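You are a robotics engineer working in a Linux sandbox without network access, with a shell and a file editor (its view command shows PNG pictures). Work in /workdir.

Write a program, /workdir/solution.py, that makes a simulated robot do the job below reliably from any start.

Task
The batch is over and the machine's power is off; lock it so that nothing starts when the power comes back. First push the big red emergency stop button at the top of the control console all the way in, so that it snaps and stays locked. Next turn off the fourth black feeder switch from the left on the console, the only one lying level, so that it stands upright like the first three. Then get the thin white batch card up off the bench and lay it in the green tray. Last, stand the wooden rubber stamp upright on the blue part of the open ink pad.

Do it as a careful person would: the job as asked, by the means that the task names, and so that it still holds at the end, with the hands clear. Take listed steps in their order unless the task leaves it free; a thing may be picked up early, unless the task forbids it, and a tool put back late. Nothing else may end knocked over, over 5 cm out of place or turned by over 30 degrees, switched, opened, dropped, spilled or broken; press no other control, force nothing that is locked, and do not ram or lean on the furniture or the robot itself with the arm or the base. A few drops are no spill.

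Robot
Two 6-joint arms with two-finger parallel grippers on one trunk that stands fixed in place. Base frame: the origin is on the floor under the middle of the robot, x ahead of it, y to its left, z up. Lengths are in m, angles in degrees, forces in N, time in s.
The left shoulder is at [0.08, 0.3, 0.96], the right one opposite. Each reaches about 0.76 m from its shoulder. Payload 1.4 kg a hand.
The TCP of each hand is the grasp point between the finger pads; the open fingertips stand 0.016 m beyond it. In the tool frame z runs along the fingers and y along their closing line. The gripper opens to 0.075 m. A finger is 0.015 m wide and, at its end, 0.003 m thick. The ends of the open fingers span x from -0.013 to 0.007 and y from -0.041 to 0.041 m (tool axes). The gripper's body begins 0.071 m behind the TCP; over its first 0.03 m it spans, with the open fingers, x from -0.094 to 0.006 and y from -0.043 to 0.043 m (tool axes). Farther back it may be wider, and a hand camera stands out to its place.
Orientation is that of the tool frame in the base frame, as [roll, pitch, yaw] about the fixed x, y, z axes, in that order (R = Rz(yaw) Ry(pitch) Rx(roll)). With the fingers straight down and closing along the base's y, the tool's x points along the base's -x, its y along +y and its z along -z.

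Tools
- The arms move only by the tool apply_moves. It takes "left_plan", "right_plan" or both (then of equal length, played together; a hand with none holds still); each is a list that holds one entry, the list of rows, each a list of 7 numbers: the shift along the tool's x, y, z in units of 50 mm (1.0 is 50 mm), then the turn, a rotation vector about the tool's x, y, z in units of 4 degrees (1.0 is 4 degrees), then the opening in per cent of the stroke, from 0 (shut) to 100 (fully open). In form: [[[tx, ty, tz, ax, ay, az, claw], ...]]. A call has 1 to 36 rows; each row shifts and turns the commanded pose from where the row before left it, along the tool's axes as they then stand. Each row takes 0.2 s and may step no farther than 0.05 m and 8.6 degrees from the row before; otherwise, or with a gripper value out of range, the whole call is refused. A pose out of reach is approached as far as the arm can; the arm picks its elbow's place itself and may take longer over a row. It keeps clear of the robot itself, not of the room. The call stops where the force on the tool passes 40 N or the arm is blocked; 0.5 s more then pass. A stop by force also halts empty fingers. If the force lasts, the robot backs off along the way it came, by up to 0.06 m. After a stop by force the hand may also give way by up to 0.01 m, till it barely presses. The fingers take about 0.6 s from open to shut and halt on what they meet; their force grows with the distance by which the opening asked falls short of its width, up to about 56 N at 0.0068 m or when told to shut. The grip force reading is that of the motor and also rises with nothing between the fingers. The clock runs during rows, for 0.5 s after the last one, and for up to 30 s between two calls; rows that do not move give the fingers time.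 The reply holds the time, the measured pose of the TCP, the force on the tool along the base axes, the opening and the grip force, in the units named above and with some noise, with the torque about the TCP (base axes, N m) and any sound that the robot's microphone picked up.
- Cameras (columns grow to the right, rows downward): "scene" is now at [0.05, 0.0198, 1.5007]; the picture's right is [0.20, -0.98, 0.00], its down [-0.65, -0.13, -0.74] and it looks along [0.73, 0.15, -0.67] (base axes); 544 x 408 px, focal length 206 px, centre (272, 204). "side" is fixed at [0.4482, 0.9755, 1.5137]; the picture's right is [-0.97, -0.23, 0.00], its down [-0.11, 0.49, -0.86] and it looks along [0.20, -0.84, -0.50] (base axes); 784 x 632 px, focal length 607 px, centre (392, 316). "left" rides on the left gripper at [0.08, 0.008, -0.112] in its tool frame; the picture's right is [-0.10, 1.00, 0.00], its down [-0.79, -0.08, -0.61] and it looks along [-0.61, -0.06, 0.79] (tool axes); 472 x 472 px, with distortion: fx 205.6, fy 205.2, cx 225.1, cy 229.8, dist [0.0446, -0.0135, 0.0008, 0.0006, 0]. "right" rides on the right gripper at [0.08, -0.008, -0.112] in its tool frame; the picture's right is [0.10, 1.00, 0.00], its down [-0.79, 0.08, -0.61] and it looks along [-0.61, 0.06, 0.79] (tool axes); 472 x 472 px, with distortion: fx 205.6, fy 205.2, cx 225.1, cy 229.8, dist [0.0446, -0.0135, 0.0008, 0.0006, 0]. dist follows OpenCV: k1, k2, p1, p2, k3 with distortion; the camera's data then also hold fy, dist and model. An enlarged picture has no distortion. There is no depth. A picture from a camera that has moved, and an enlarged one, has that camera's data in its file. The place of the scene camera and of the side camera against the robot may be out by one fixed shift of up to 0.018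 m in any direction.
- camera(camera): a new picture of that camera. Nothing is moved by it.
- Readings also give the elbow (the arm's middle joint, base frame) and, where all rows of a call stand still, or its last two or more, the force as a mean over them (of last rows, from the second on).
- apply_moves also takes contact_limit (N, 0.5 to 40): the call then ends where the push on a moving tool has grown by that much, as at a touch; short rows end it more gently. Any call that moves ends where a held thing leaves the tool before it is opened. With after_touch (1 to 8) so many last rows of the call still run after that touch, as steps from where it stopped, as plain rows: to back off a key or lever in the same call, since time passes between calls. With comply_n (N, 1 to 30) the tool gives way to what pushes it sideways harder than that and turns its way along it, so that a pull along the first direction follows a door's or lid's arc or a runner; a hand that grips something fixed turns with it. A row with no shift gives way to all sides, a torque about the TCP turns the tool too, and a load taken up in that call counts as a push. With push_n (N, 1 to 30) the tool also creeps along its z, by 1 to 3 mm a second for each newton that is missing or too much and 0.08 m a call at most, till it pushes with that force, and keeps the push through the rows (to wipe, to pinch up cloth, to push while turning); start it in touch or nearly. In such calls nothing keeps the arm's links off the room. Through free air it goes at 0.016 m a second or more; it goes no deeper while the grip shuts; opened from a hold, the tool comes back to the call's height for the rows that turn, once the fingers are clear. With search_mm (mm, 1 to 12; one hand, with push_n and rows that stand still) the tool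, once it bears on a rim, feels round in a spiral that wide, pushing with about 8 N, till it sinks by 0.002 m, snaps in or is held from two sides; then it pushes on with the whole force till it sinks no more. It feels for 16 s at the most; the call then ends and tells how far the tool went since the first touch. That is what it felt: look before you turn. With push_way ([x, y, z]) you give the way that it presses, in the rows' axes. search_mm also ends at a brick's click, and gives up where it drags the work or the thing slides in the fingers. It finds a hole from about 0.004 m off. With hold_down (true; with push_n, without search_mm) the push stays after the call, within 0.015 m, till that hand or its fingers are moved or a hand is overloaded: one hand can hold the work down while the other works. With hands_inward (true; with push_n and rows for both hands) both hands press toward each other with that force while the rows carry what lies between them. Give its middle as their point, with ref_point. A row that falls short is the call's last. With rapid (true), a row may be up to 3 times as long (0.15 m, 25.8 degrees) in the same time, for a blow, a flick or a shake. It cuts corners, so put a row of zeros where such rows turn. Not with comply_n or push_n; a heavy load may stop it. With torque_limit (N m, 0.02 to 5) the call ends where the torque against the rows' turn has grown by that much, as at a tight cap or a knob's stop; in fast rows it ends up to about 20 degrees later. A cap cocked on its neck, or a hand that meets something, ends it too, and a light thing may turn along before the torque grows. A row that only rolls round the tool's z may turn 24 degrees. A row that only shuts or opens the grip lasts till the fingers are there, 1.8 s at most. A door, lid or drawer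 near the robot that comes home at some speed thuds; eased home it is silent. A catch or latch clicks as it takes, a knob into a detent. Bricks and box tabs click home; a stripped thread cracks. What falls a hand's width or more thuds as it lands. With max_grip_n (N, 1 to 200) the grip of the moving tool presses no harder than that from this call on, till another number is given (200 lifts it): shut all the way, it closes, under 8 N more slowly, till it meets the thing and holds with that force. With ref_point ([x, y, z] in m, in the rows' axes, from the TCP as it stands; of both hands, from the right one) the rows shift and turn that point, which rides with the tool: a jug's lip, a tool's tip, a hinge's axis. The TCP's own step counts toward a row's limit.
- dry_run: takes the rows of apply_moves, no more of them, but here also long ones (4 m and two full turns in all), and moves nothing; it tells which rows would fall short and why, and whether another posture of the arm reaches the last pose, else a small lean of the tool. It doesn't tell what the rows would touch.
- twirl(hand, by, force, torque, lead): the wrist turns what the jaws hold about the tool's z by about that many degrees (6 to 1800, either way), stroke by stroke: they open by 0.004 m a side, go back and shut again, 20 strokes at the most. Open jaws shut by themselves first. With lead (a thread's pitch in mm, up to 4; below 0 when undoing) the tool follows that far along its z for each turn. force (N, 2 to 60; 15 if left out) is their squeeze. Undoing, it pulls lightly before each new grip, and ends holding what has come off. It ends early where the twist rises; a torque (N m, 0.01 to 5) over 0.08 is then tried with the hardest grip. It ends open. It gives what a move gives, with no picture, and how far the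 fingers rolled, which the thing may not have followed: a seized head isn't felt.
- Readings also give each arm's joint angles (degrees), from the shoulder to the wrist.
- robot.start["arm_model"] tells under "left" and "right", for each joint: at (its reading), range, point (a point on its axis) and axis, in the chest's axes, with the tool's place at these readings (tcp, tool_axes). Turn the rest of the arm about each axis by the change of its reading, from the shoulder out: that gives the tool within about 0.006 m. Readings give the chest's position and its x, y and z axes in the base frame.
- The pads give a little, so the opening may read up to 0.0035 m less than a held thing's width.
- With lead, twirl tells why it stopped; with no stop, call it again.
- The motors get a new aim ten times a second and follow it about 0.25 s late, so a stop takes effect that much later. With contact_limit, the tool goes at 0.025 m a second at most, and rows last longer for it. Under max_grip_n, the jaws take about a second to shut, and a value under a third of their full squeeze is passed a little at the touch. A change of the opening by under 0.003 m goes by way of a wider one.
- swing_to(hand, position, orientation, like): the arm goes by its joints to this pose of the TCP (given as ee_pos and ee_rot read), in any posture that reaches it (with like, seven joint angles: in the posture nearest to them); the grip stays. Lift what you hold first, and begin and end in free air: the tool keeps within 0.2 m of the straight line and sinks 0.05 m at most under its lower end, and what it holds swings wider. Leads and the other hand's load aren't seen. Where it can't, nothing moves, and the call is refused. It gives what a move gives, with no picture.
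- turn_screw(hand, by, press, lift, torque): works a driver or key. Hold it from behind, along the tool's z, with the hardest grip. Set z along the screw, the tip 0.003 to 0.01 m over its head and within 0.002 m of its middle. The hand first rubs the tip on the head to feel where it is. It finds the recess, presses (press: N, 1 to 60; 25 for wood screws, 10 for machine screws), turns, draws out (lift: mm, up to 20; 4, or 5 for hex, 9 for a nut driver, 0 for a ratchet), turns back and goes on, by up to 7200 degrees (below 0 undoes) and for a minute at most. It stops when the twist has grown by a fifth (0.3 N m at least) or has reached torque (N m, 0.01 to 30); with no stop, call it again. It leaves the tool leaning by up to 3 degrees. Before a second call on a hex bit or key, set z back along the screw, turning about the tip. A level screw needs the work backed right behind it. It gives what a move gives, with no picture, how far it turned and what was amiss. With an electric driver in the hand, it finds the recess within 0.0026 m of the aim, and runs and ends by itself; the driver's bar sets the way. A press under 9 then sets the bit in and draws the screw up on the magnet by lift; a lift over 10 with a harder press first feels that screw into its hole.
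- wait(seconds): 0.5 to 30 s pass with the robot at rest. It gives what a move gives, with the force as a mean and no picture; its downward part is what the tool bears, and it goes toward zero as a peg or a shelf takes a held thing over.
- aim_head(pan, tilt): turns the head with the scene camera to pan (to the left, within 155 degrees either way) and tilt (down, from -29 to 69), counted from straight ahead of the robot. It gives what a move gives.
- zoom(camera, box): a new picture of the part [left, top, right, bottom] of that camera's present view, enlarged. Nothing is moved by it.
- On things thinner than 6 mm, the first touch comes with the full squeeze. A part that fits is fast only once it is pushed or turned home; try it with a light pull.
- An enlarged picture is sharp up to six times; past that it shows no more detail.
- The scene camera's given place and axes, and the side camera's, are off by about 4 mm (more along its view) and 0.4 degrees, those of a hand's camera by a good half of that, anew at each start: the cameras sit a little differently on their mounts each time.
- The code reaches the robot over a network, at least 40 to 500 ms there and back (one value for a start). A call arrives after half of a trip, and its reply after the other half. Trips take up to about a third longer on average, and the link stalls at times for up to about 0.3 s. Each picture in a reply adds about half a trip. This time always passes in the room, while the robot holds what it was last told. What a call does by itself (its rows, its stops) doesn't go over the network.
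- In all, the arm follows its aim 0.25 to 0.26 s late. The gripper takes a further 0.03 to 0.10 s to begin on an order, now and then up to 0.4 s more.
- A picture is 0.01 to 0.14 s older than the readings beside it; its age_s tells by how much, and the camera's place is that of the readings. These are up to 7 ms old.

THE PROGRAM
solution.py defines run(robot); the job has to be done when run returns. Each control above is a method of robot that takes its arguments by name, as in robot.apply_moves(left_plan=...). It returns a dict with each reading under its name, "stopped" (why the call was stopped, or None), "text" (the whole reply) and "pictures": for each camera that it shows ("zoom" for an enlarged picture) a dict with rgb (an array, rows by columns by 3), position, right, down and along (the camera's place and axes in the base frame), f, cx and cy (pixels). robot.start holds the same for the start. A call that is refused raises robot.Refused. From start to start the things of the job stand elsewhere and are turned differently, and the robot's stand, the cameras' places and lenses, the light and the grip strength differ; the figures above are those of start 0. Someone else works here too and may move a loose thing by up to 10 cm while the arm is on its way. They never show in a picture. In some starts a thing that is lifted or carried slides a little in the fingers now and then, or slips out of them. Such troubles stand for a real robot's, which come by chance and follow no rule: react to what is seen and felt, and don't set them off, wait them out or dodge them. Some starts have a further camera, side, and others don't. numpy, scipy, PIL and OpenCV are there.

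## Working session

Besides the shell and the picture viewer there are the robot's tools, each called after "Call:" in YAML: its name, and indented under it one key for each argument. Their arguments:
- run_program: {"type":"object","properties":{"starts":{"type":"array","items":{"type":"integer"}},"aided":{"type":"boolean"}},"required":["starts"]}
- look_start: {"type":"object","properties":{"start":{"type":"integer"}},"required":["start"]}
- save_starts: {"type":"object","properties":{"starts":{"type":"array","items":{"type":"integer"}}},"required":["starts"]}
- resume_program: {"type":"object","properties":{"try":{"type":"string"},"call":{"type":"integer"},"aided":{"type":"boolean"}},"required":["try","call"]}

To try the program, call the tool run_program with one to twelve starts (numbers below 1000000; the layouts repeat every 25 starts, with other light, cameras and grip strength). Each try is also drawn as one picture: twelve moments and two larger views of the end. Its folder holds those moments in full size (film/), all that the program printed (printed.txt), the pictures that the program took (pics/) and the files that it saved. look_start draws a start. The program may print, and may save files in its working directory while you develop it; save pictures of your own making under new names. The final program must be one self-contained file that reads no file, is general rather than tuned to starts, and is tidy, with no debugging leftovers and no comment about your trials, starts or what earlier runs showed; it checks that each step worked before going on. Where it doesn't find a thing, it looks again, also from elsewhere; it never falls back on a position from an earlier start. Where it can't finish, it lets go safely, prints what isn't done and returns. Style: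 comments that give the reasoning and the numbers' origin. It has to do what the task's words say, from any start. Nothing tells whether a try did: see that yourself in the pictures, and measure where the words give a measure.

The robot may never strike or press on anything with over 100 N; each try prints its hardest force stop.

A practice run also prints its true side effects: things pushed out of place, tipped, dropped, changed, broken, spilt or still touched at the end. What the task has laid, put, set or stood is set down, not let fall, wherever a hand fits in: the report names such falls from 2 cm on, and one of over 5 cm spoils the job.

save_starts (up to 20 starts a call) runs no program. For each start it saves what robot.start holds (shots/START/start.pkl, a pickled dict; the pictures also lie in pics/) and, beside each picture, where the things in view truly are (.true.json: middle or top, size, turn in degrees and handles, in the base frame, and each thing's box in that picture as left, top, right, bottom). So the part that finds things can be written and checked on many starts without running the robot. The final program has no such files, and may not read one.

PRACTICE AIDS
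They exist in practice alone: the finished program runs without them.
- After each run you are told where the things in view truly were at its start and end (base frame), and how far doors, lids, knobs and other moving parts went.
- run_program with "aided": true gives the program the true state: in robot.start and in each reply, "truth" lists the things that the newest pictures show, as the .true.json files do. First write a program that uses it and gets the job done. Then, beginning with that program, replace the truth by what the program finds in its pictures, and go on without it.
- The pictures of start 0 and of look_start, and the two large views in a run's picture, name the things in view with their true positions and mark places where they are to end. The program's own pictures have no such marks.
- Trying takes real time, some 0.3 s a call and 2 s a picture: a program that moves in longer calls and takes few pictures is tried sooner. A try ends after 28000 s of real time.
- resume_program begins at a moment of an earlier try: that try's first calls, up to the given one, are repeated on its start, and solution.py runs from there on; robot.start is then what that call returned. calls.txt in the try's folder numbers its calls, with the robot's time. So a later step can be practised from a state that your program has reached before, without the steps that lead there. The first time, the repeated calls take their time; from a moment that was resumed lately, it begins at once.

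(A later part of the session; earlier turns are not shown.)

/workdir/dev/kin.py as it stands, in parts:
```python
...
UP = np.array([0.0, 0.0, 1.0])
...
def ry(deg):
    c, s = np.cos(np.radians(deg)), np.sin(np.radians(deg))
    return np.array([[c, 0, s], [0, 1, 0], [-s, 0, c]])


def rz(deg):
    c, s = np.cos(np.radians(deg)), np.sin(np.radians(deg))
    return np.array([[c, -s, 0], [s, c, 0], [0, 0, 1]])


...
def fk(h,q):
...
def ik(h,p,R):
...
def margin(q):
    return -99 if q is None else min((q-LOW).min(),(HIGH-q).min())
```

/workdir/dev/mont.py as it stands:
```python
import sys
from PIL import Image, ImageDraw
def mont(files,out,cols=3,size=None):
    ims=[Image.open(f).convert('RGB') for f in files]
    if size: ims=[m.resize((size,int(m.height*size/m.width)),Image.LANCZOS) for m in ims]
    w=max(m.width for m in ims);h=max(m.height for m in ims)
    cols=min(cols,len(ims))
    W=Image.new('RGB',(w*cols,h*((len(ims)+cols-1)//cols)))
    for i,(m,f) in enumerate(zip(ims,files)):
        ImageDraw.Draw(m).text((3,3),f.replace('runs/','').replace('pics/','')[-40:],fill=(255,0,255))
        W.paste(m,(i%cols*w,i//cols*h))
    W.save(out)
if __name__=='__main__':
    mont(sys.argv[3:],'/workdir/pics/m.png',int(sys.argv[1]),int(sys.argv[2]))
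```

```bash
cd /workdir; cat > dev/lab.py <<'E'
# helpers for experiments only
import sys,pickle;sys.path.insert(0,'/workdir/dev')
from kin import *
Rot=Rotation
np.set_printoptions(precision=4,suppress=True,linewidth=170)
class A:
    def __init__(s,robot,h,log):
        s.robot,s.h,s.log=robot,h,log; s.take(robot.start); s.cmd=(s.p,s.R); s.claw=min(100,s.w/0.075*100)
    def take(s,r):
        h=s.h;s.r=r
        s.p=np.array(r[h+'_ee_pos']);s.R=Rot.from_euler('xyz',r[h+'_ee_rot'],degrees=True).as_matrix()
        s.q=np.delete(r[h+'_joint angles'],2);s.f=np.array(r[h+'_wrist_force']);s.w=r[h+'_width']
    def show(s,tag):
        e=Rot.from_matrix(s.R@s.cmd[1].T).as_rotvec(degrees=True)
        extra=[l for l in s.r['text'].split('\n') if not l.startswith(('t:','left_','right_','chest','head','left joints allow','right joints allow','truth'))]
        print(tag,'t',s.r['t'],'p',s.p,'d',((s.p-s.cmd[0])*1000).round(1),e.round(1),'F',s.f,'w',s.w,s.r[s.h+'_finger_force'],[x[:200] for x in extra])
    def send(s,poses,claw=None,tag='',**kw):
        if claw is not None: s.claw=claw
        for i in range(0,len(poses),36):
            rows=[];p,R=s.cmd
            for p1,R1 in poses[i:i+36]:
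                rows.append([float(x) for x in (*(R.T@(p1-p)/0.05),*(Rot.from_matrix(R.T@R1).as_rotvec(degrees=True)/4),s.claw)]);p,R=p1,R1
            r=s.robot.apply_moves(**{s.h+'_plan':[rows]},**kw);s.take(r);s.cmd=(p,R)
            s.show(tag)
            if r['stopped']: s.cmd=(s.p,s.R);return r['stopped']
    def line(s,p1,R1=None,step=0.025,turn=6,claw=None,tag='line',rest=0,**kw):
        p0,R0=s.cmd;p1=np.array(p1,float)
        if R1 is None:R1=R0
        rv=Rot.from_matrix(R0.T@R1).as_rotvec(degrees=True)
        n=int(max(1,np.ceil(np.linalg.norm(p1-p0)/step),np.ceil(np.linalg.norm(rv)/turn)))
        return s.send([(p0+(p1-p0)*i/n,R0@Rot.from_rotvec(rv*i/n,degrees=True).as_matrix()) for i in range(1,n+1)]+[(p1,R1)]*rest,claw,tag,**kw)
    def by(s,d,**kw): return s.line(s.cmd[0]+d,**kw)
    def joint(s,q1,claw=None,tag='joint'):
        q0=ik(s.h,*s.cmd);q1=np.array(q1,float);poses=[];last=s.cmd
        for t in np.linspace(0,1,400)[1:]:
            p,R,_=fk(s.h,q0+(q1-q0)*t)
            if np.linalg.norm(p-last[0])>0.03 or np.degrees(Rot.from_matrix(last[1].T@R).magnitude())>6 or t==1:
                last=(p,R);poses.append(last)
        return s.send(poses,claw,tag)
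    def go(s,p,R,**kw):
        q=ik(s.h,np.array(p),R);assert margin(q)>0,(q,p)
        return s.joint(q,**kw)
    def swing(s,p,R):
        r=s.robot.swing_to(hand=s.h,position=[float(x) for x in p],orientation=[float(x) for x in Rot.from_matrix(R).as_euler('xyz',degrees=True)])
        s.take(r);s.cmd=(np.array(p),R);s.show('swing')
    def settle(s,p,R,n=2):
        for i in range(n):
            s.line(s.cmd[0]+p-s.p,R@s.R.T@s.cmd[1],tag='settle')
    def grip(s,claw,**kw): return s.send([s.cmd]*3,claw,'grip',**kw)
    def pic(s,tag,cam=None,box=None):
        cam=cam or s.h
        r=s.robot.zoom(camera=cam,box=box) if box else s.robot.camera(camera=cam)
        s.log.append(dict(tag=tag,h=s.h,cam=cam,pic=list(r['pictures'].values())[0],truth=r.get('truth'),p=s.p,R=s.R,q=s.q,w=s.w))
        return r
def truth(r,name,key='centre'):
    t=r['truth'];t=t['things'] if isinstance(t,dict) else t
    for x in t:
        if x['name']==name and key in x: return x
def zoom_at(a,tag,P,half,cam='scene',pic=None):
    d=np.array(P)-pic['position'];z=d@pic['along'];u=pic['cx']+pic['f']*(d@pic['right'])/z;v=pic['cy']+pic['f']*(d@pic['down'])/z
    H,W=pic['rgb'].shape[:2];k=half*pic['f']/z;kx=k*W/H
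    u=np.clip(u,kx,W-kx);v=np.clip(v,k,H-k)
    return a.pic(tag,cam,[int(u-kx),int(v-k),int(u+kx),int(v+k)])
PARK=lambda h:np.array([-95,-15,105,70,90,0.])
def park(arms):
    for a in arms:
        if a.p[2]<1.0: a.line([a.p[0],a.p[1],1.02])
        a.joint(PARK(a.h))
E
cat > solution.py <<'E'
import sys;sys.path.insert(0,'/workdir/dev')
from lab import *
def run(robot):
    log=[];L=A(robot,'left',log);Rr=A(robot,'right',log)
    park([L,Rr])
    r=L.pic('scene','scene');pic=r['pictures']['scene']
    e=truth(r,'emergency stop');E=np.array(e['centre']);n=np.array(e['axis']);n/=np.linalg.norm(n);l=np.cross(UP,n)
    yaw=np.degrees(np.arctan2(n[1],n[0]))
    C=E+0.03*n+0.13*l-0.11*UP
    zoom_at(L,'console',C,0.22,pic=pic)
    T={k:truth(r,k) for k in ('index card','passed tray','rubber stamp','ink pad')}
    for k,t in T.items():
        if t: zoom_at(L,k,t['centre'],0.13,pic=pic)
    S=E+0.012*n+0.097*l-0.16*UP
    for a in (L,Rr):
        a.grip(30)
        for P,pitch,roll in ((E-0.10*n,0,0),(E-0.04*n,0,0),(E-0.04*n,0,90),(E-0.04*n,0,-90),(S-0.08*n+0.05*UP,15,-90),(S-0.08*n+0.05*UP,15,0),(S-0.08*n+0.05*UP,15,90),(S-0.04*n+0.03*UP,0,90)):
            R=rz(yaw)@ry(90+pitch)@rz(roll)
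            if margin(ik(a.h,P,R))<3: continue
            if abs(a.q[0]+95)<10: 
                q=ik(a.h,P,R);a.joint([q[0],-15,105,20,90,0])
            a.go(P,R);a.pic('con')
        a.by(-0.05*n+0.03*UP)
        a.joint([a.q[0],-15,105,20,90,0])
        for k,t in T.items():
            if not t: continue
            P=np.array(t['centre'])*[1,1,0]+[0,0,1.0]
            d=P-[0.06,0.3 if a is L else -0.3,0]
            if np.hypot(d[0],d[1])>0.55 or (d[1]>0.15 and a is Rr) or (d[1]<-0.35 and a is L): continue
            if (E-P)@n<0.13: P=P-n*(0.13-(E-P)@n)
            R=rz(np.degrees(np.arctan2(d[1],d[0])))@ry(168)
            if margin(ik(a.h,P,R))<2: continue
            a.go(P,R,claw=100);a.pic(k)
        a.joint([a.q[0],-15,105,60,90,0])
        a.joint(PARK(a.h))
    pickle.dump(log,open('log.pkl','wb'))
E
```

```text
(no output)
```

Call:
run_program:
  starts: [7]
  aided: true

```text
start 7: the program ran to its end; ended at 70 s after 41 calls; force stops 0; side effects: none; picture: runs/005_start7/film.png
truly, at the start (base frame, m): emergency stop middle [0.788, 0.27, 1.175], slid to 0.0 (shut 0.0, open 0.008); end cap feeder switch middle [0.807, 0.367, 1.015], turned to 90.0 degrees (shut 0.0, open 90.0); index card middle [0.465, 0.292, 0.88], turned 114.0 degrees; passed tray middle [0.613, 0.024, 0.9], turned 161.0 degrees; rubber stamp middle [0.62, 0.299, 0.919], turned 117.0 degrees; ink pad top [0.374, 0.483, 0.894], turned -168.0 degrees; ink pad middle [0.381, 0.448, 0.888], turned -168.0 degrees; tools drawer middle [0.581, 0.27, 0.766], slid to 0.0 (shut 0.0, open 0.4); keys drawer middle [0.581, 0.27, 0.651], slid to 0.0 (shut 0.0, open 0.4); kitchen scale middle [0.7, -0.41, 0.889], turned -90.0 degrees
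truly, at the end (base frame, m): emergency stop middle [0.788, 0.27, 1.175], slid to 0.0 (shut 0.0, open 0.008); end cap feeder switch middle [0.807, 0.367, 1.015], turned to 90.0 degrees (shut 0.0, open 90.0); index card middle [0.465, 0.292, 0.88], turned 114.0 degrees; passed tray middle [0.613, 0.024, 0.9], turned 161.0 degrees; rubber stamp middle [0.62, 0.299, 0.919], turned 117.0 degrees; ink pad top [0.374, 0.483, 0.894], turned -168.0 degrees; ink pad middle [0.381, 0.448, 0.888], turned -168.0 degrees
truly, parts that move: emergency stop slides from 0 (shut) to 8 (open) mm: 0 at the start, 0 to 0 on the way, 0 at the end; end cap feeder switch turns from 0 (shut) to 90 (open) degrees: 90 at the start, 90 to 90 on the way, 90 at the end; tools drawer slides from 0 (shut) to 400 (open) mm: 0 at the start, 0 to 0 on the way, 0 at the end; keys drawer slides from 0 (shut) to 400 (open) mm: 0 at the start, 0 to 0 on the way, 0 at the end; slides button slides from 0 (shut) to 4 (open) mm: -0 at the start, -0 to -0 on the way, -0 at the end; clear button slides from 0 (shut) to 4 (open) mm: -0 at the start, -0 to -0 on the way, -0 at the end; index button slides from 0 (shut) to 4 (open) mm: -0 at the start, -0 to -0 on the way, -0 at the end; feed rate knob turns from -120 (shut) to 120 (open) degrees: 0 at the start, 0 to 0 on the way, 0 at the end
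 0.0 []
line t 7.7 p [ 0.302  -0.3016  1.017 ] d [-0.7  0.1 -3. ] [-0.   0.4 -0. ] F [-1.3 -0.2 -2.7] w 0.075 0.1 []
joint t 11.6 p [ 0.0396 -0.535   1.0343] d [0.3 1.6 0.1] [0.4 0.2 0. ] F [ 0.5 -2.6  2.2] w 0.075 0.0 []
grip t 14.7 p [0.0397 0.538  1.0347] d [0.4 1.4 0.5] [-0.3  0.2 -0.2] F [-0.7  1.1  1.2] w 0.0229 0.0 []
joint t 19.6 p [0.4652 0.2748 1.1449] d [-1.3  1.2 -6.6] [-0.2  1.4  0.2] F [-2.8  1.7 -2.6] w 0.0229 0.0 []
joint t 21.9 p [0.6849 0.2709 1.1752] d [-3.1  0.9  0.2] [-0.1  0.5 -0.2] F [-4.4  0.5  0.5] w 0.0229 0.0 []
joint t 23.4 p [0.7463 0.2699 1.1811] d [-1.7 -0.1  6.1] [-0.1 -0.8 -0. ] F [-9.2  0.  -4.2] w 0.0229 0.1 []
joint t 27.4 p [0.7519 0.2717 1.1636] d [  3.9   1.7 -11.4] [-0.3  1.3 -0.1] F [ 9.  -0.2  1.6] w 0.0229 0.0 []
joint t 34.2 p [0.7518 0.269  1.1664] d [ 3.8 -1.  -8.6] [0.1 0.6 0. ] F [5.8 0.7 1.3] w 0.0229 0.1 []
joint t 36.2 p [0.7233 0.3673 1.0581] d [ 3.3  0.3 -6.9] [-0.4  0.4  0.2] F [12.2  2.4  1.1] w 0.0229 0.1 []
joint t 40.1 p [0.7201 0.3694 1.0586] d [ 0.1  2.4 -6.4] [-0.8  0.6  0.1] F [-4.  -0.2 -2.8] w 0.0229 0.0 []
joint t 44.1 p [0.7221 0.3693 1.0528] d [  2.1   2.3 -12.2] [-0.5  1.1  0.1] F [ 3.5  2.2 -0.9] w 0.0229 0.2 []
joint t 45.7 p [0.7584 0.3677 1.044 ] d [-1.6  0.7 -1. ] [-0.1  0.6 -0.2] F [-8.9  0.4  1.4] w 0.0229 0.1 []
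line t 47.2 p [0.7126 0.3669 1.0674] d [ 2.6 -0.1 -7.6] [ 0.   0.8 -0.1] F [ 8.5  0.5 -0.9] w 0.0229 0.0 []
joint t 51.1 p [0.4704 0.3198 1.1531] d [3.5 0.6 1.6] [ 0.  -0.4 -0.3] F [ 2.5 -0.5  1. ] w 0.0229 0.0 []
joint t 53.8 p [0.4647 0.2941 1.0022] d [-0.3  2.1  2.2] [-0.2 -0.5  0.1] F [-7.3  0.3 -4.5] w 0.075 0.0 []
joint t 56.0 p [0.3818 0.4477 0.998 ] d [ 0.8 -0.3 -2. ] [-0.4  0.8 -0.3] F [7.5 2.8 3.1] w 0.075 0.1 []
joint t 57.7 p [0.3143 0.4159 1.0455] d [ 0.9 -0.1  0.5] [-0.3  0.6 -0.2] F [1.7 1.3 1.7] w 0.075 0.1 []
joint t 60.9 p [0.0405 0.5401 1.0354] d [1.2 3.5 1.2] [ 0.5  0.1 -0.3] F [-0.4 -0.6  0. ] w 0.075 0.1 []
grip t 62.5 p [ 0.0393 -0.535   1.034 ] d [-0.   1.6 -0.2] [ 0.4  0.2 -0.1] F [ 0.2 -1.2  1.2] w 0.0229 0.1 []
line t 63.8 p [-0.0104 -0.535   1.0631] d [ 0.3  1.6 -1.1] [-0.2  0.1 -0.2] F [ 2.3  3.5 -4.9] w 0.0229 0.1 []
joint t 66.4 p [-0.0618 -0.6893  1.1496] d [ 0.  -0.6 -1.9] [0.6 0.2 0.3] F [-1.6 -3.   3.7] w 0.0229 0.0 []
joint t 68.6 p [-0.0229 -0.5681  1.0446] d [ 0.4 -2.2 -0.4] [-0.3 -0.4 -0.3] F [-0.2 -3.1  2.8] w 0.0229 0.1 []
joint t 69.9 p [ 0.04   -0.5392  1.0341] d [ 0.7 -2.6 -0.1] [-0.  -0.5 -0.8] F [-0.4 -2.8  1.1] w 0.0229 0.0 []
```

```bash
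cd /workdir; P=runs/005_start7/pics; python3 dev/mont.py 4 470 $(ls $P/*.png | tail -n +5)
```

```text
(no output)
```

View /workdir/pics/m.png

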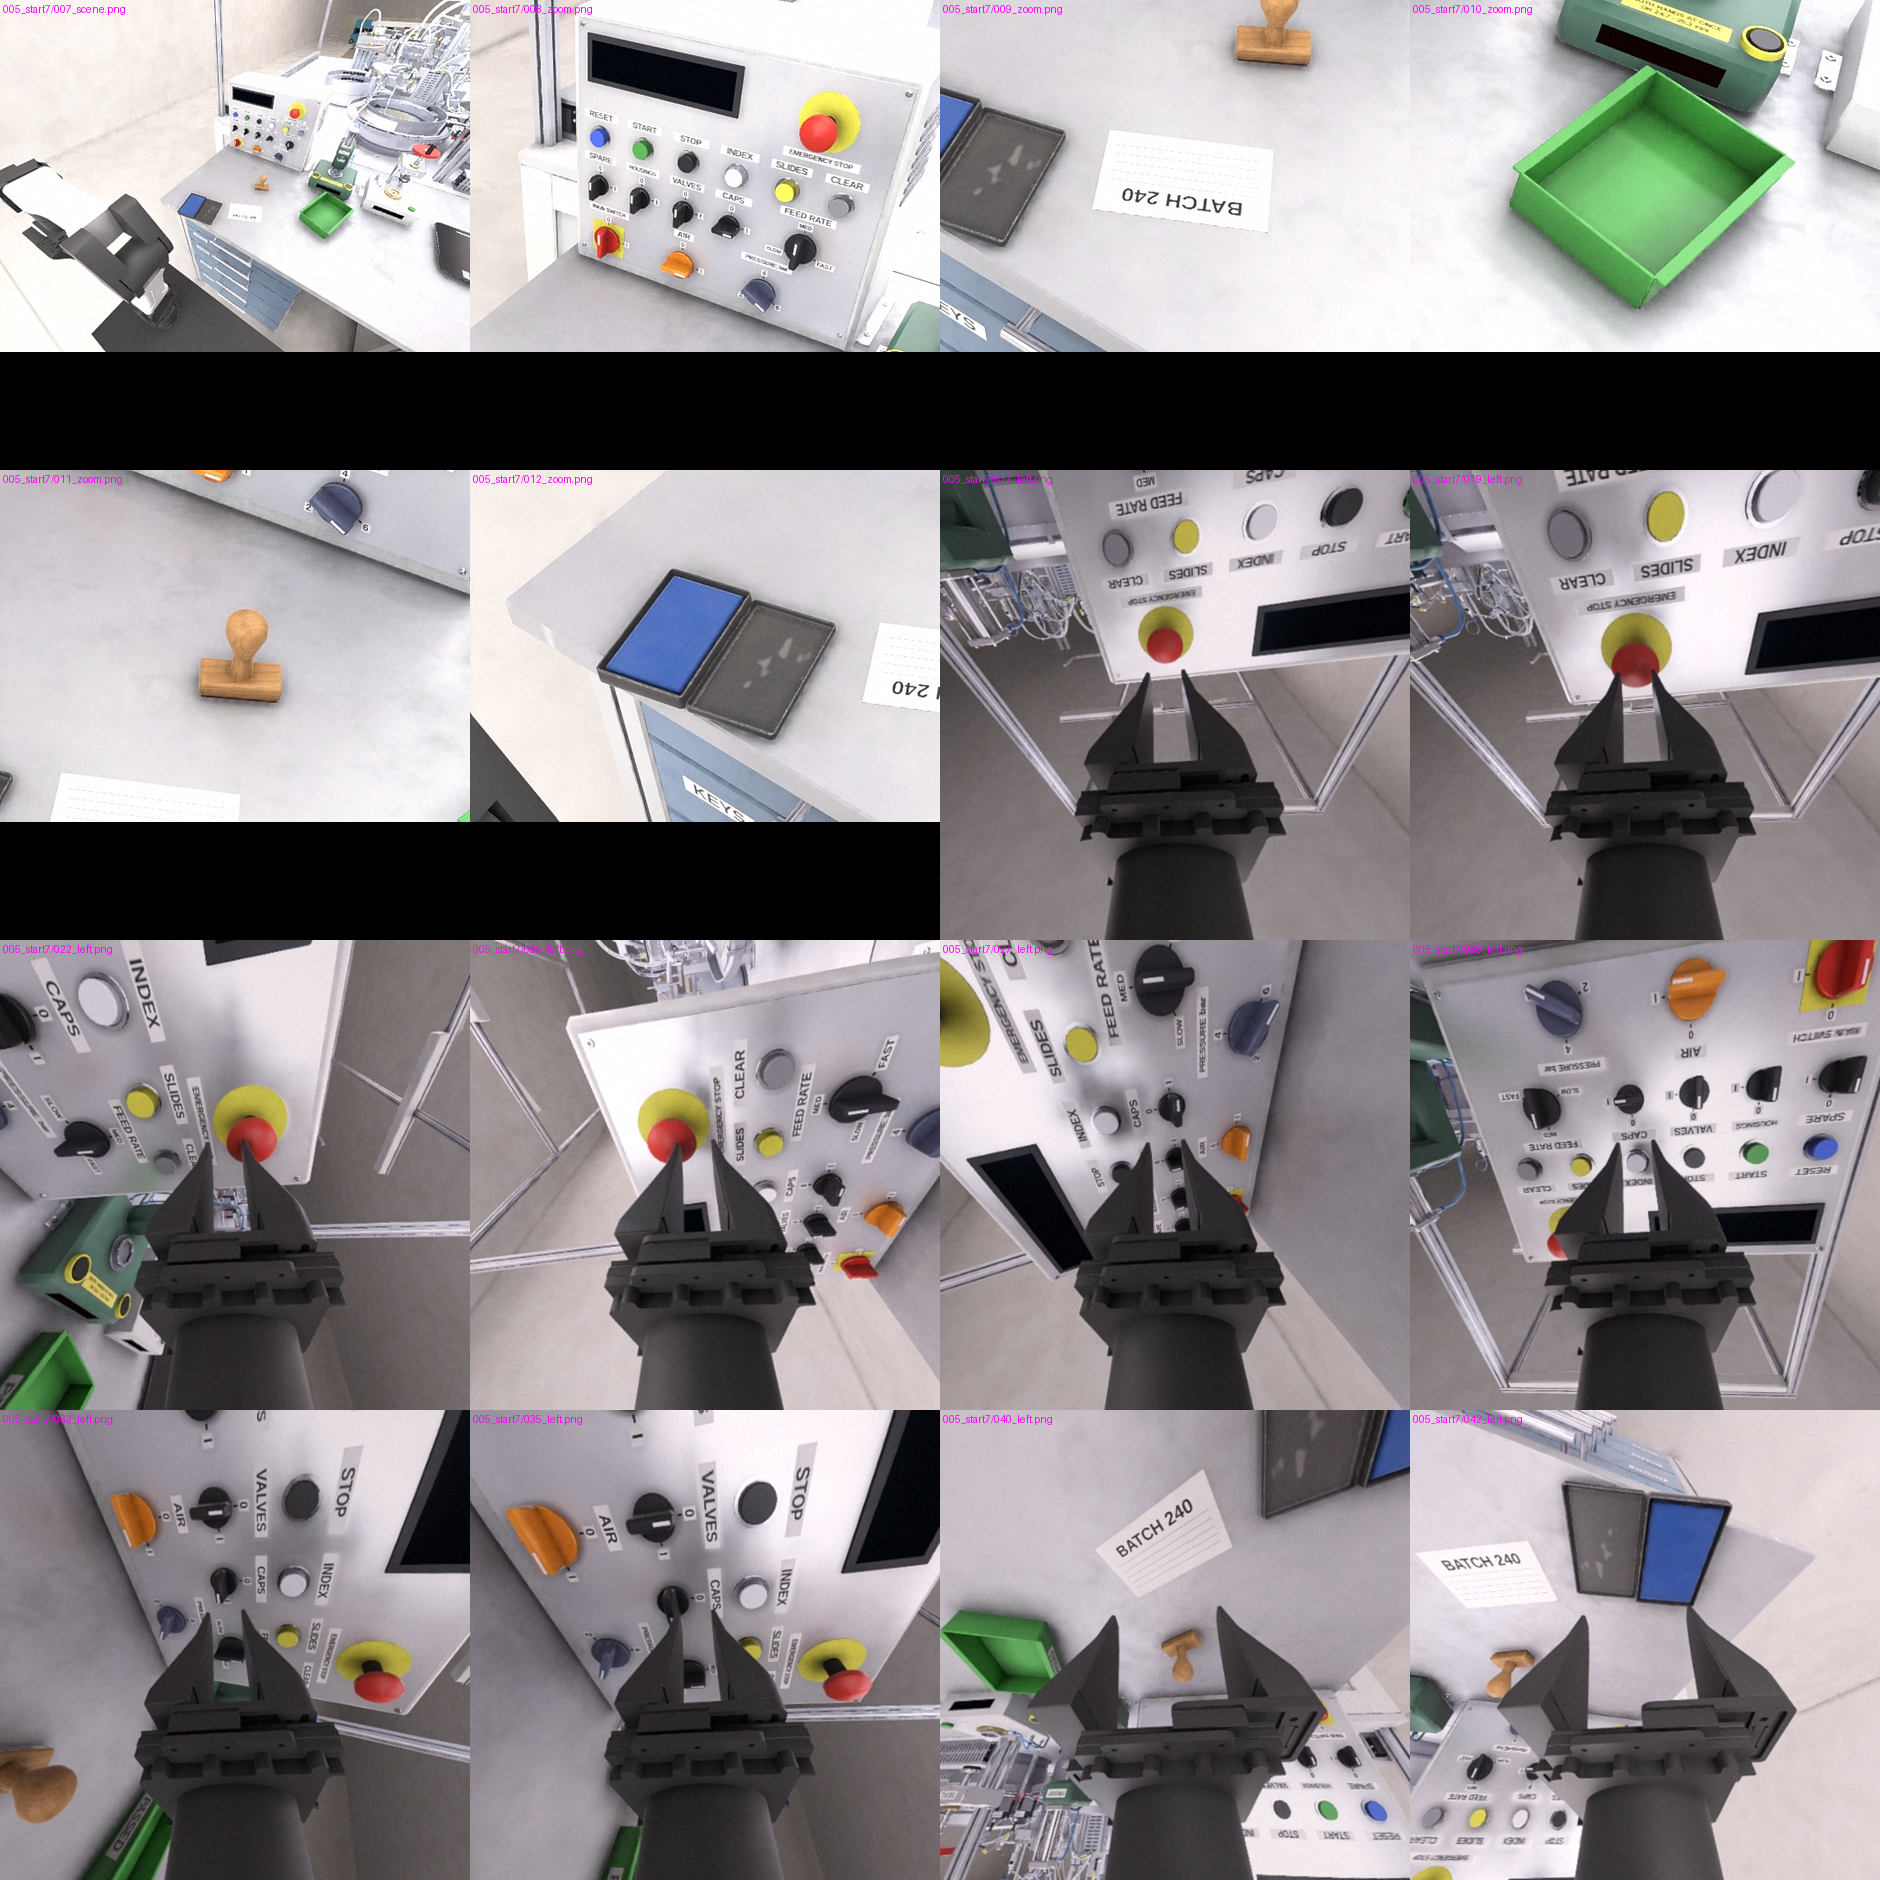

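```bash
cd /workdir; python3 - <<'E'
s=open('dev/lab.py').read()
s=s.replace("class A:","import builtins\n_f=None\ndef print(*a):\n    global _f\n    if _f is None: _f=open('trace.txt','w')\n    builtins.print(*a,file=_f,flush=True)\nclass A:")
open('dev/lab.py','w').write(s)
E
```

```text
(no output)
```

Call:
run_program:
  starts: [1,6,8,10,11,14]
  aided: true

```text
start 1: the program ran to its end; ended at 66 s after 39 calls; force stops 0; side effects: none; picture: runs/006_start1/film.png
truly, at the start (base frame, m): emergency stop middle [0.738, 0.22, 1.175], slid to 0.0 (shut 0.0, open 0.008); end cap feeder switch middle [0.757, 0.317, 1.015], turned to 90.0 degrees (shut 0.0, open 90.0); index card middle [0.349, 0.188, 0.88], turned 121.0 degrees; passed tray middle [0.545, 0.098, 0.9], turned -5.0 degrees; rubber stamp middle [0.476, 0.25, 0.919], turned 121.0 degrees; ink pad top [0.569, 0.435, 0.894], turned -174.0 degrees; kitchen scale tare button middle [0.564, -0.515, 0.899], slid to -0.0 (shut 0.0, open 0.002); ink pad middle [0.573, 0.399, 0.888], turned -174.0 degrees; kitchen scale middle [0.65, -0.46, 0.889], turned -90.0 degrees
truly, at the end (base frame, m): emergency stop middle [0.738, 0.22, 1.175], slid to 0.0 (shut 0.0, open 0.008); end cap feeder switch middle [0.757, 0.317, 1.015], turned to 90.0 degrees (shut 0.0, open 90.0); index card middle [0.349, 0.188, 0.88], turned 121.0 degrees; passed tray middle [0.545, 0.098, 0.9], turned -5.0 degrees; rubber stamp middle [0.476, 0.25, 0.919], turned 121.0 degrees; ink pad top [0.569, 0.435, 0.894], turned -174.0 degrees
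truly, parts that move: emergency stop slides from 0 (shut) to 8 (open) mm: 0 at the start, 0 to 0 on the way, 0 at the end; end cap feeder switch turns from 0 (shut) to 90 (open) degrees: 90 at the start, 90 to 90 on the way, 90 at the end; kitchen scale tare button slides from 0 (shut) to 2 (open) mm: -0 at the start, -0 to -0 on the way, -0 at the end; slides button slides from 0 (shut) to 4 (open) mm: -0 at the start, -0 to -0 on the way, -0 at the end; clear button slides from 0 (shut) to 4 (open) mm: -0 at the start, -0 to -0 on the way, -0 at the end; index button slides from 0 (shut) to 4 (open) mm: -0 at the start, -0 to -0 on the way, -0 at the end; feed rate knob turns from -120 (shut) to 120 (open) degrees: 0 at the start, 0 to 0 on the way, 0 at the end; stop button slides from 0 (shut) to 4 (open) mm: -0 at the start, -0 to -0 on the way, -0 at the end

start 6: the program ran to its end; ended at 69 s after 38 calls; force stops 0; side effects: none; picture: runs/006_start6/film.png
truly, at the start (base frame, m): emergency stop middle [0.788, -0.23, 1.175], slid to 0.0 (shut 0.0, open 0.008); end cap feeder switch middle [0.807, -0.133, 1.015], turned to 90.0 degrees (shut 0.0, open 90.0); index card middle [0.411, -0.223, 0.88], turned 89.0 degrees; passed tray middle [0.616, -0.445, 0.9], turned 24.0 degrees; rubber stamp middle [0.587, -0.271, 0.919], turned 179.0 degrees; ink pad top [0.571, -0.014, 0.894], turned -164.0 degrees; tools drawer middle [0.581, -0.23, 0.766], slid to 0.0 (shut 0.0, open 0.4); keys drawer middle [0.581, -0.23, 0.651], slid to 0.0 (shut 0.0, open 0.4); ink pad middle [0.581, -0.049, 0.888], turned -164.0 degrees
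truly, at the end (base frame, m): emergency stop middle [0.788, -0.23, 1.175], slid to 0.0 (shut 0.0, open 0.008); end cap feeder switch middle [0.807, -0.133, 1.015], turned to 90.0 degrees (shut 0.0, open 90.0); index card middle [0.411, -0.223, 0.88], turned 89.0 degrees; passed tray middle [0.616, -0.445, 0.9], turned 24.0 degrees; rubber stamp middle [0.587, -0.271, 0.919], turned 179.0 degrees; ink pad top [0.571, -0.014, 0.894], turned -164.0 degrees
truly, parts that move: emergency stop slides from 0 (shut) to 8 (open) mm: 0 at the start, 0 to 0 on the way, 0 at the end; end cap feeder switch turns from 0 (shut) to 90 (open) degrees: 90 at the start, 90 to 90 on the way, 90 at the end; tools drawer slides from 0 (shut) to 400 (open) mm: 0 at the start, 0 to 0 on the way, 0 at the end; keys drawer slides from 0 (shut) to 400 (open) mm: 0 at the start, 0 to 0 on the way, 0 at the end; clear button slides from 0 (shut) to 4 (open) mm: -0 at the start, -0 to -0 on the way, -0 at the end; slides button slides from 0 (shut) to 4 (open) mm: -0 at the start, -0 to -0 on the way, -0 at the end; feed rate knob turns from -120 (shut) to 120 (open) degrees: 0 at the start, 0 to 0 on the way, 0 at the end; index button slides from 0 (shut) to 4 (open) mm: -0 at the start, -0 to -0 on the way, -0 at the end

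start 8: the program ran to its end; ended at 71 s after 40 calls; force stops 0; side effects: none; picture: runs/006_start8/film.png
truly, at the start (base frame, m): emergency stop middle [0.788, -0.23, 1.175], slid to 0.0 (shut 0.0, open 0.008); end cap feeder switch middle [0.807, -0.133, 1.015], turned to 90.0 degrees (shut 0.0, open 90.0); index card middle [0.476, -0.254, 0.88], turned -16.0 degrees; passed tray middle [0.455, -0.464, 0.9], turned -166.0 degrees; rubber stamp middle [0.682, -0.319, 0.919], turned -81.0 degrees; ink pad top [0.556, 0.026, 0.894], turned -168.0 degrees; tools drawer middle [0.581, -0.23, 0.766], slid to 0.0 (shut 0.0, open 0.4); ink pad middle [0.564, -0.009, 0.888], turned -168.0 degrees; keys drawer middle [0.581, -0.23, 0.651], slid to 0.0 (shut 0.0, open 0.4)
truly, at the end (base frame, m): emergency stop middle [0.788, -0.23, 1.175], slid to 0.0 (shut 0.0, open 0.008); end cap feeder switch middle [0.807, -0.133, 1.015], turned to 90.0 degrees (shut 0.0, open 90.0); index card middle [0.476, -0.254, 0.88], turned -16.0 degrees; passed tray middle [0.455, -0.464, 0.9], turned -166.0 degrees; rubber stamp middle [0.682, -0.319, 0.919], turned -81.0 degrees; ink pad top [0.556, 0.026, 0.894], turned -168.0 degrees
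truly, parts that move: emergency stop slides from 0 (shut) to 8 (open) mm: 0 at the start, 0 to 0 on the way, 0 at the end; end cap feeder switch turns from 0 (shut) to 90 (open) degrees: 90 at the start, 90 to 90 on the way, 90 at the end; tools drawer slides from 0 (shut) to 400 (open) mm: 0 at the start, 0 to 0 on the way, 0 at the end; keys drawer slides from 0 (shut) to 400 (open) mm: 0 at the start, 0 to 0 on the way, 0 at the end; clear button slides from 0 (shut) to 4 (open) mm: -0 at the start, -0 to -0 on the way, -0 at the end; slides button slides from 0 (shut) to 4 (open) mm: -0 at the start, -0 to -0 on the way, -0 at the end; index button slides from 0 (shut) to 4 (open) mm: -0 at the start, -0 to -0 on the way, -0 at the end; feed rate knob turns from -120 (shut) to 120 (open) degrees: 0 at the start, 0 to 0 on the way, 0 at the end

start 10: the program ran to its end; ended at 53 s after 28 calls; force stops 0; side effects: none; picture: runs/006_start10/film.png
truly, at the start (base frame, m): emergency stop middle [0.791, 0.253, 1.175], slid to 0.0 (shut 0.0, open 0.008); end cap feeder switch middle [0.736, 0.335, 1.015], turned to 90.0 degrees (shut 0.0, open 90.0); index card middle [0.533, 0.035, 0.88], turned 19.0 degrees; passed tray middle [0.718, -0.091, 0.9], turned -142.0 degrees; rubber stamp middle [0.682, 0.174, 0.919], turned -149.0 degrees; ink pad top [0.482, 0.223, 0.894], turned -34.0 degrees; ink pad middle [0.502, 0.253, 0.888], turned -34.0 degrees; main switch middle [0.606, 0.465, 0.932], turned to 0.0 degrees (shut 0.0, open 90.0); spare housing feeder switch middle [0.596, 0.475, 1.015], turned to 0.0 degrees (shut 0.0, open 90.0); main housing feeder switch middle [0.642, 0.429, 1.015], turned to 0.0 degrees (shut 0.0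, open 90.0); reset button middle [0.599, 0.479, 1.085], slid to -0.0 (shut 0.0, open 0.004); air shut-off valve middle [0.692, 0.381, 0.932], turned to 90.0 degrees (shut 0.0, open 90.0); start button middle [0.646, 0.432, 1.085], slid to -0.0 (shut 0.0, open 0.004); valve body feeder switch middle [0.689, 0.382, 1.015], turned to 0.0 degrees (shut 0.0, open 90.0); stop button middle [0.692, 0.385, 1.085], slid to -0.0 (shut 0.0, open 0.004)
truly, at the end (base frame, m): emergency stop middle [0.791, 0.253, 1.175], slid to 0.0 (shut 0.0, open 0.008); end cap feeder switch middle [0.736, 0.335, 1.015], turned to 90.0 degrees (shut 0.0, open 90.0); index card middle [0.533, 0.035, 0.88], turned 19.0 degrees; passed tray middle [0.718, -0.091, 0.9], turned -142.0 degrees; rubber stamp middle [0.682, 0.174, 0.919], turned -149.0 degrees; ink pad top [0.482, 0.223, 0.894], turned -34.0 degrees
truly, parts that move: emergency stop slides from 0 (shut) to 8 (open) mm: 0 at the start, 0 to 0 on the way, 0 at the end; end cap feeder switch turns from 0 (shut) to 90 (open) degrees: 90 at the start, 90 to 90 on the way, 90 at the end; main switch turns from 0 (shut) to 90 (open) degrees: 0 at the start, 0 to 0 on the way, 0 at the end; spare housing feeder switch turns from 0 (shut) to 90 (open) degrees: 0 at the start, 0 to 0 on the way, 0 at the end; main housing feeder switch turns from 0 (shut) to 90 (open) degrees: 0 at the start, 0 to 0 on the way, 0 at the end; reset button slides from 0 (shut) to 4 (open) mm: -0 at the start, -0 to -0 on the way, -0 at the end; air shut-off valve turns from 0 (shut) to 90 (open) degrees: 90 at the start, 90 to 90 on the way, 90 at the end; start button slides from 0 (shut) to 4 (open) mm: -0 at the start, -0 to -0 on the way, -0 at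 the end

start 11: the program ran to its end; ended at 66 s after 38 calls; force stops 0; side effects: none; picture: runs/006_start11/film.png
truly, at the start (base frame, m): emergency stop middle [0.788, 0.22, 1.175], slid to 0.0 (shut 0.0, open 0.008); end cap feeder switch middle [0.807, 0.317, 1.015], turned to 90.0 degrees (shut 0.0, open 90.0); index card middle [0.395, 0.199, 0.88], turned -106.0 degrees; passed tray middle [0.571, -0.067, 0.9], turned -176.0 degrees; rubber stamp middle [0.501, 0.105, 0.919], turned -23.0 degrees; ink pad top [0.581, 0.404, 0.894], turned -48.0 degrees; ink pad middle [0.608, 0.428, 0.888], turned -48.0 degrees; tools drawer middle [0.581, 0.22, 0.766], slid to 0.0 (shut 0.0, open 0.4); keys drawer middle [0.581, 0.22, 0.651], slid to 0.0 (shut 0.0, open 0.4); kitchen scale tare button middle [0.614, -0.515, 0.899], slid to -0.0 (shut 0.0, open 0.002); kitchen scale middle [0.7, -0.46, 0.889], turned -90.0 degrees
truly, at the end (base frame, m): emergency stop middle [0.788, 0.22, 1.175], slid to 0.0 (shut 0.0, open 0.008); end cap feeder switch middle [0.807, 0.317, 1.015], turned to 90.0 degrees (shut 0.0, open 90.0); index card middle [0.395, 0.199, 0.88], turned -106.0 degrees; passed tray middle [0.571, -0.067, 0.9], turned -176.0 degrees; rubber stamp middle [0.501, 0.105, 0.919], turned -23.0 degrees; ink pad top [0.581, 0.404, 0.894], turned -48.0 degrees
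truly, parts that move: emergency stop slides from 0 (shut) to 8 (open) mm: 0 at the start, 0 to 0 on the way, 0 at the end; end cap feeder switch turns from 0 (shut) to 90 (open) degrees: 90 at the start, 90 to 90 on the way, 90 at the end; tools drawer slides from 0 (shut) to 400 (open) mm: 0 at the start, 0 to 0 on the way, 0 at the end; keys drawer slides from 0 (shut) to 400 (open) mm: 0 at the start, 0 to 0 on the way, 0 at the end; kitchen scale tare button slides from 0 (shut) to 2 (open) mm: -0 at the start, -0 to -0 on the way, -0 at the end; slides button slides from 0 (shut) to 4 (open) mm: -0 at the start, -0 to -0 on the way, -0 at the end; clear button slides from 0 (shut) to 4 (open) mm: -0 at the start, -0 to -0 on the way, -0 at the end; index button slides from 0 (shut) to 4 (open) mm: -0 at the start, -0 to -0 on the way, -0 at the end

start 14: the program ran to its end; ended at 91 s after 43 calls; force stops 0; side effects: none; picture: runs/006_start14/film.png
truly, at the start (base frame, m): emergency stop middle [0.738, -0.08, 1.175], slid to 0.0 (shut 0.0, open 0.008); end cap feeder switch middle [0.757, 0.017, 1.015], turned to 90.0 degrees (shut 0.0, open 90.0); index card middle [0.348, -0.087, 0.88], turned -63.0 degrees; passed tray middle [0.544, -0.399, 0.9], turned -28.0 degrees; rubber stamp middle [0.615, -0.116, 0.919], turned -29.0 degrees; ink pad top [0.395, 0.127, 0.894], turned 65.0 degrees; ink pad middle [0.362, 0.143, 0.888], turned 65.0 degrees
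truly, at the end (base frame, m): emergency stop middle [0.738, -0.08, 1.175], slid to 0.0 (shut 0.0, open 0.008); end cap feeder switch middle [0.757, 0.017, 1.015], turned to 90.0 degrees (shut 0.0, open 90.0); index card middle [0.348, -0.087, 0.88], turned -63.0 degrees; passed tray middle [0.544, -0.399, 0.9], turned -28.0 degrees; rubber stamp middle [0.615, -0.116, 0.919], turned -29.0 degrees; ink pad top [0.395, 0.127, 0.894], turned 65.0 degrees
truly, parts that move: emergency stop slides from 0 (shut) to 8 (open) mm: 0 at the start, 0 to 0 on the way, 0 at the end; end cap feeder switch turns from 0 (shut) to 90 (open) degrees: 90 at the start, 90 to 90 on the way, 90 at the end; stop button slides from 0 (shut) to 4 (open) mm: -0 at the start, -0 to -0 on the way, -0 at the end; start button slides from 0 (shut) to 4 (open) mm: -0 at the start, -0 to -0 on the way, -0 at the end; index button slides from 0 (shut) to 4 (open) mm: -0 at the start, -0 to -0 on the way, -0 at the end; reset button slides from 0 (shut) to 4 (open) mm: -0 at the start, -0 to -0 on the way, -0 at the end; valve body feeder switch turns from 0 (shut) to 90 (open) degrees: 0 at the start, 0 to 0 on the way, 0 at the end; main housing feeder switch turns from 0 (shut) to 90 (open) degrees: 0 at the start, 0 to 0 on the way, 0 at the end
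```

```bash
cd /workdir; cat > dev/vis.py <<'E'
import cv2
import numpy as np
from scipy import ndimage
from scipy.spatial.transform import Rotation
from kin import *


class Pose:
    """A frame: its origin p and its axes R (columns)."""

    def __init__(self, p, R):
        self.p, self.R = np.asarray(p, float), np.asarray(R, float)

    def __call__(self, local):
        return self.p + np.asarray(local, float) @ self.R.T

    def __mul__(self, other):
        return Pose(self(other.p), self.R @ other.R)

    def inverse(self):
        return Pose(-self.R.T @ self.p, self.R.T)

    def local(self, points):
        return (np.asarray(points, float) - self.p) @ self.R

    def shifted(self, by):
        return Pose(self.p + by, self.R)

    @property
    def yaw(self):
        return np.degrees(np.arctan2(self.R[1, 0], self.R[0, 0]))


class View:
    """One picture with its camera."""

    def __init__(self, picture, hidden=None):
        self.rgb = np.asarray(picture["rgb"])
        self.height, self.width = self.rgb.shape[:2]
        axes = np.array([picture[k] for k in ("right", "down", "along")], float).T
        self.pose = Pose(picture["position"], Rotation.from_matrix(axes).as_matrix())
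        self.f = np.array([picture["f"], picture.get("fy", picture["f"])], float)
        self.centre = np.array([picture["cx"], picture["cy"]], float) - 0.5
        self.dist = np.asarray(picture.get("dist", np.zeros(5)), float)
        self.hidden = np.zeros((self.height, self.width), bool)
        self.maps = {}

    def distort(self, xy):
        k1, k2, p1, p2, k3 = self.dist
        x, y = xy[..., 0], xy[..., 1]
        r2 = np.minimum(x * x + y * y, 3.0)
        k = 1 + r2 * (k1 + r2 * (k2 + r2 * k3))
        return np.stack([x * k + 2 * p1 * x * y + p2 * (r2 + 2 * x * x),
                         y * k + 2 * p2 * x * y + p1 * (r2 + 2 * y * y)], -1)

    def project(self, points):
        c = self.pose.local(points)
        return self.distort(c[..., :2] / np.maximum(c[..., 2:], 1e-3)) * self.f + self.centre

    def ray(self, pixels):
        seen = (np.asarray(pixels, float) - self.centre) / self.f
        xy = seen
        for _ in range(6):
            xy = xy + seen - self.distort(xy)
        return np.concatenate([xy, np.ones_like(xy[..., :1])], -1) @ self.pose.R.T

    def at_height(self, pixels, z):
        d = self.ray(pixels)
        return self.pose.p + d * ((z - self.pose.p[2]) / np.minimum(d[..., 2:], -1e-6))
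E
cat > dev/data.py <<'E'
import sys,pickle,glob;sys.path.insert(0,'/workdir/dev')
from vis import *
np.set_printoptions(precision=4,suppress=True,linewidth=170)
def logs(pats=('005','006')):
    for p in pats:
        for f in sorted(glob.glob(f'/workdir/runs/{p}_*/log.pkl')):
            yield int(f.split('start')[1].split('/')[0].split('_')[0]),pickle.load(open(f,'rb'))
import json
def true(s):
    T={}
    for f in glob.glob(f'/workdir/shots/{s%25}/pics/*.true.json'):
        for t in json.load(open(f))['things']:
            T[t['name']+('_top' if 'top' in t else '')]=t
    e=T['emergency stop'];n=np.array(e['axis']);n=n/np.linalg.norm(n)
    o={'console':Pose(np.array(e['centre'])+0.03*n,rz(np.degrees(np.arctan2(n[1],n[0]))))}
    for k,name in (('card','index card'),('tray','passed tray'),('stamp','rubber stamp'),('pad','ink pad_top')):
        t=T[name];c=t.get('centre',t.get('top'));o[k]=Pose([c[0],c[1],0.88],rz(t['yaw']))
    return o
def rect(v,pose,ax,ay,x0,x1,y0,y1,res,off=(0,0,0)):
    X,Y=np.meshgrid(np.arange(x0,x1,res*np.sign(x1-x0)),np.arange(y0,y1,res*np.sign(y1-y0)))
    P=np.zeros(X.shape+(3,))+off;P[...,ax]=X;P[...,ay]=Y
    uv=v.project(pose(P)).astype(np.float32)
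    return cv2.remap(v.rgb,uv[...,0],uv[...,1],cv2.INTER_CUBIC)
def save(im,f='/workdir/pics/m.png'): cv2.imwrite(f,im[...,::-1])
def grid(ims,cols):
    h=max(i.shape[0] for i in ims);w=max(i.shape[1] for i in ims)
    W=np.zeros((h*((len(ims)+cols-1)//cols),w*cols,3),np.uint8)
    for k,i in enumerate(ims): W[k//cols*h:k//cols*h+i.shape[0],k%cols*w:k%cols*w+i.shape[1]]=i
    return W
E
cat > dev/t1.py <<'E'
from data import *
for s,log in logs():
    if s!=14: continue
    T=true(s);v=View(log[1]['pic'])
    im=rect(v,T['console'],1,2,0.38,-0.1,0.08,-0.32,0.0005)
    for i in range(0,im.shape[1],40): im[:,i]=im[:,i]*0.7+np.array([0,60,60]);cv2.putText(im,'%d'%round(380-i/2),(i+1,10),0,0.3,(255,0,0))
    for i in range(0,im.shape[0],40): im[i]=im[i]*0.7+np.array([0,60,60]);cv2.putText(im,'%d'%round(80-i/2),(0,i+10),0,0.3,(255,0,0))
    save(im)
E
python3 dev/t1.py
```

```text
(no output)
```

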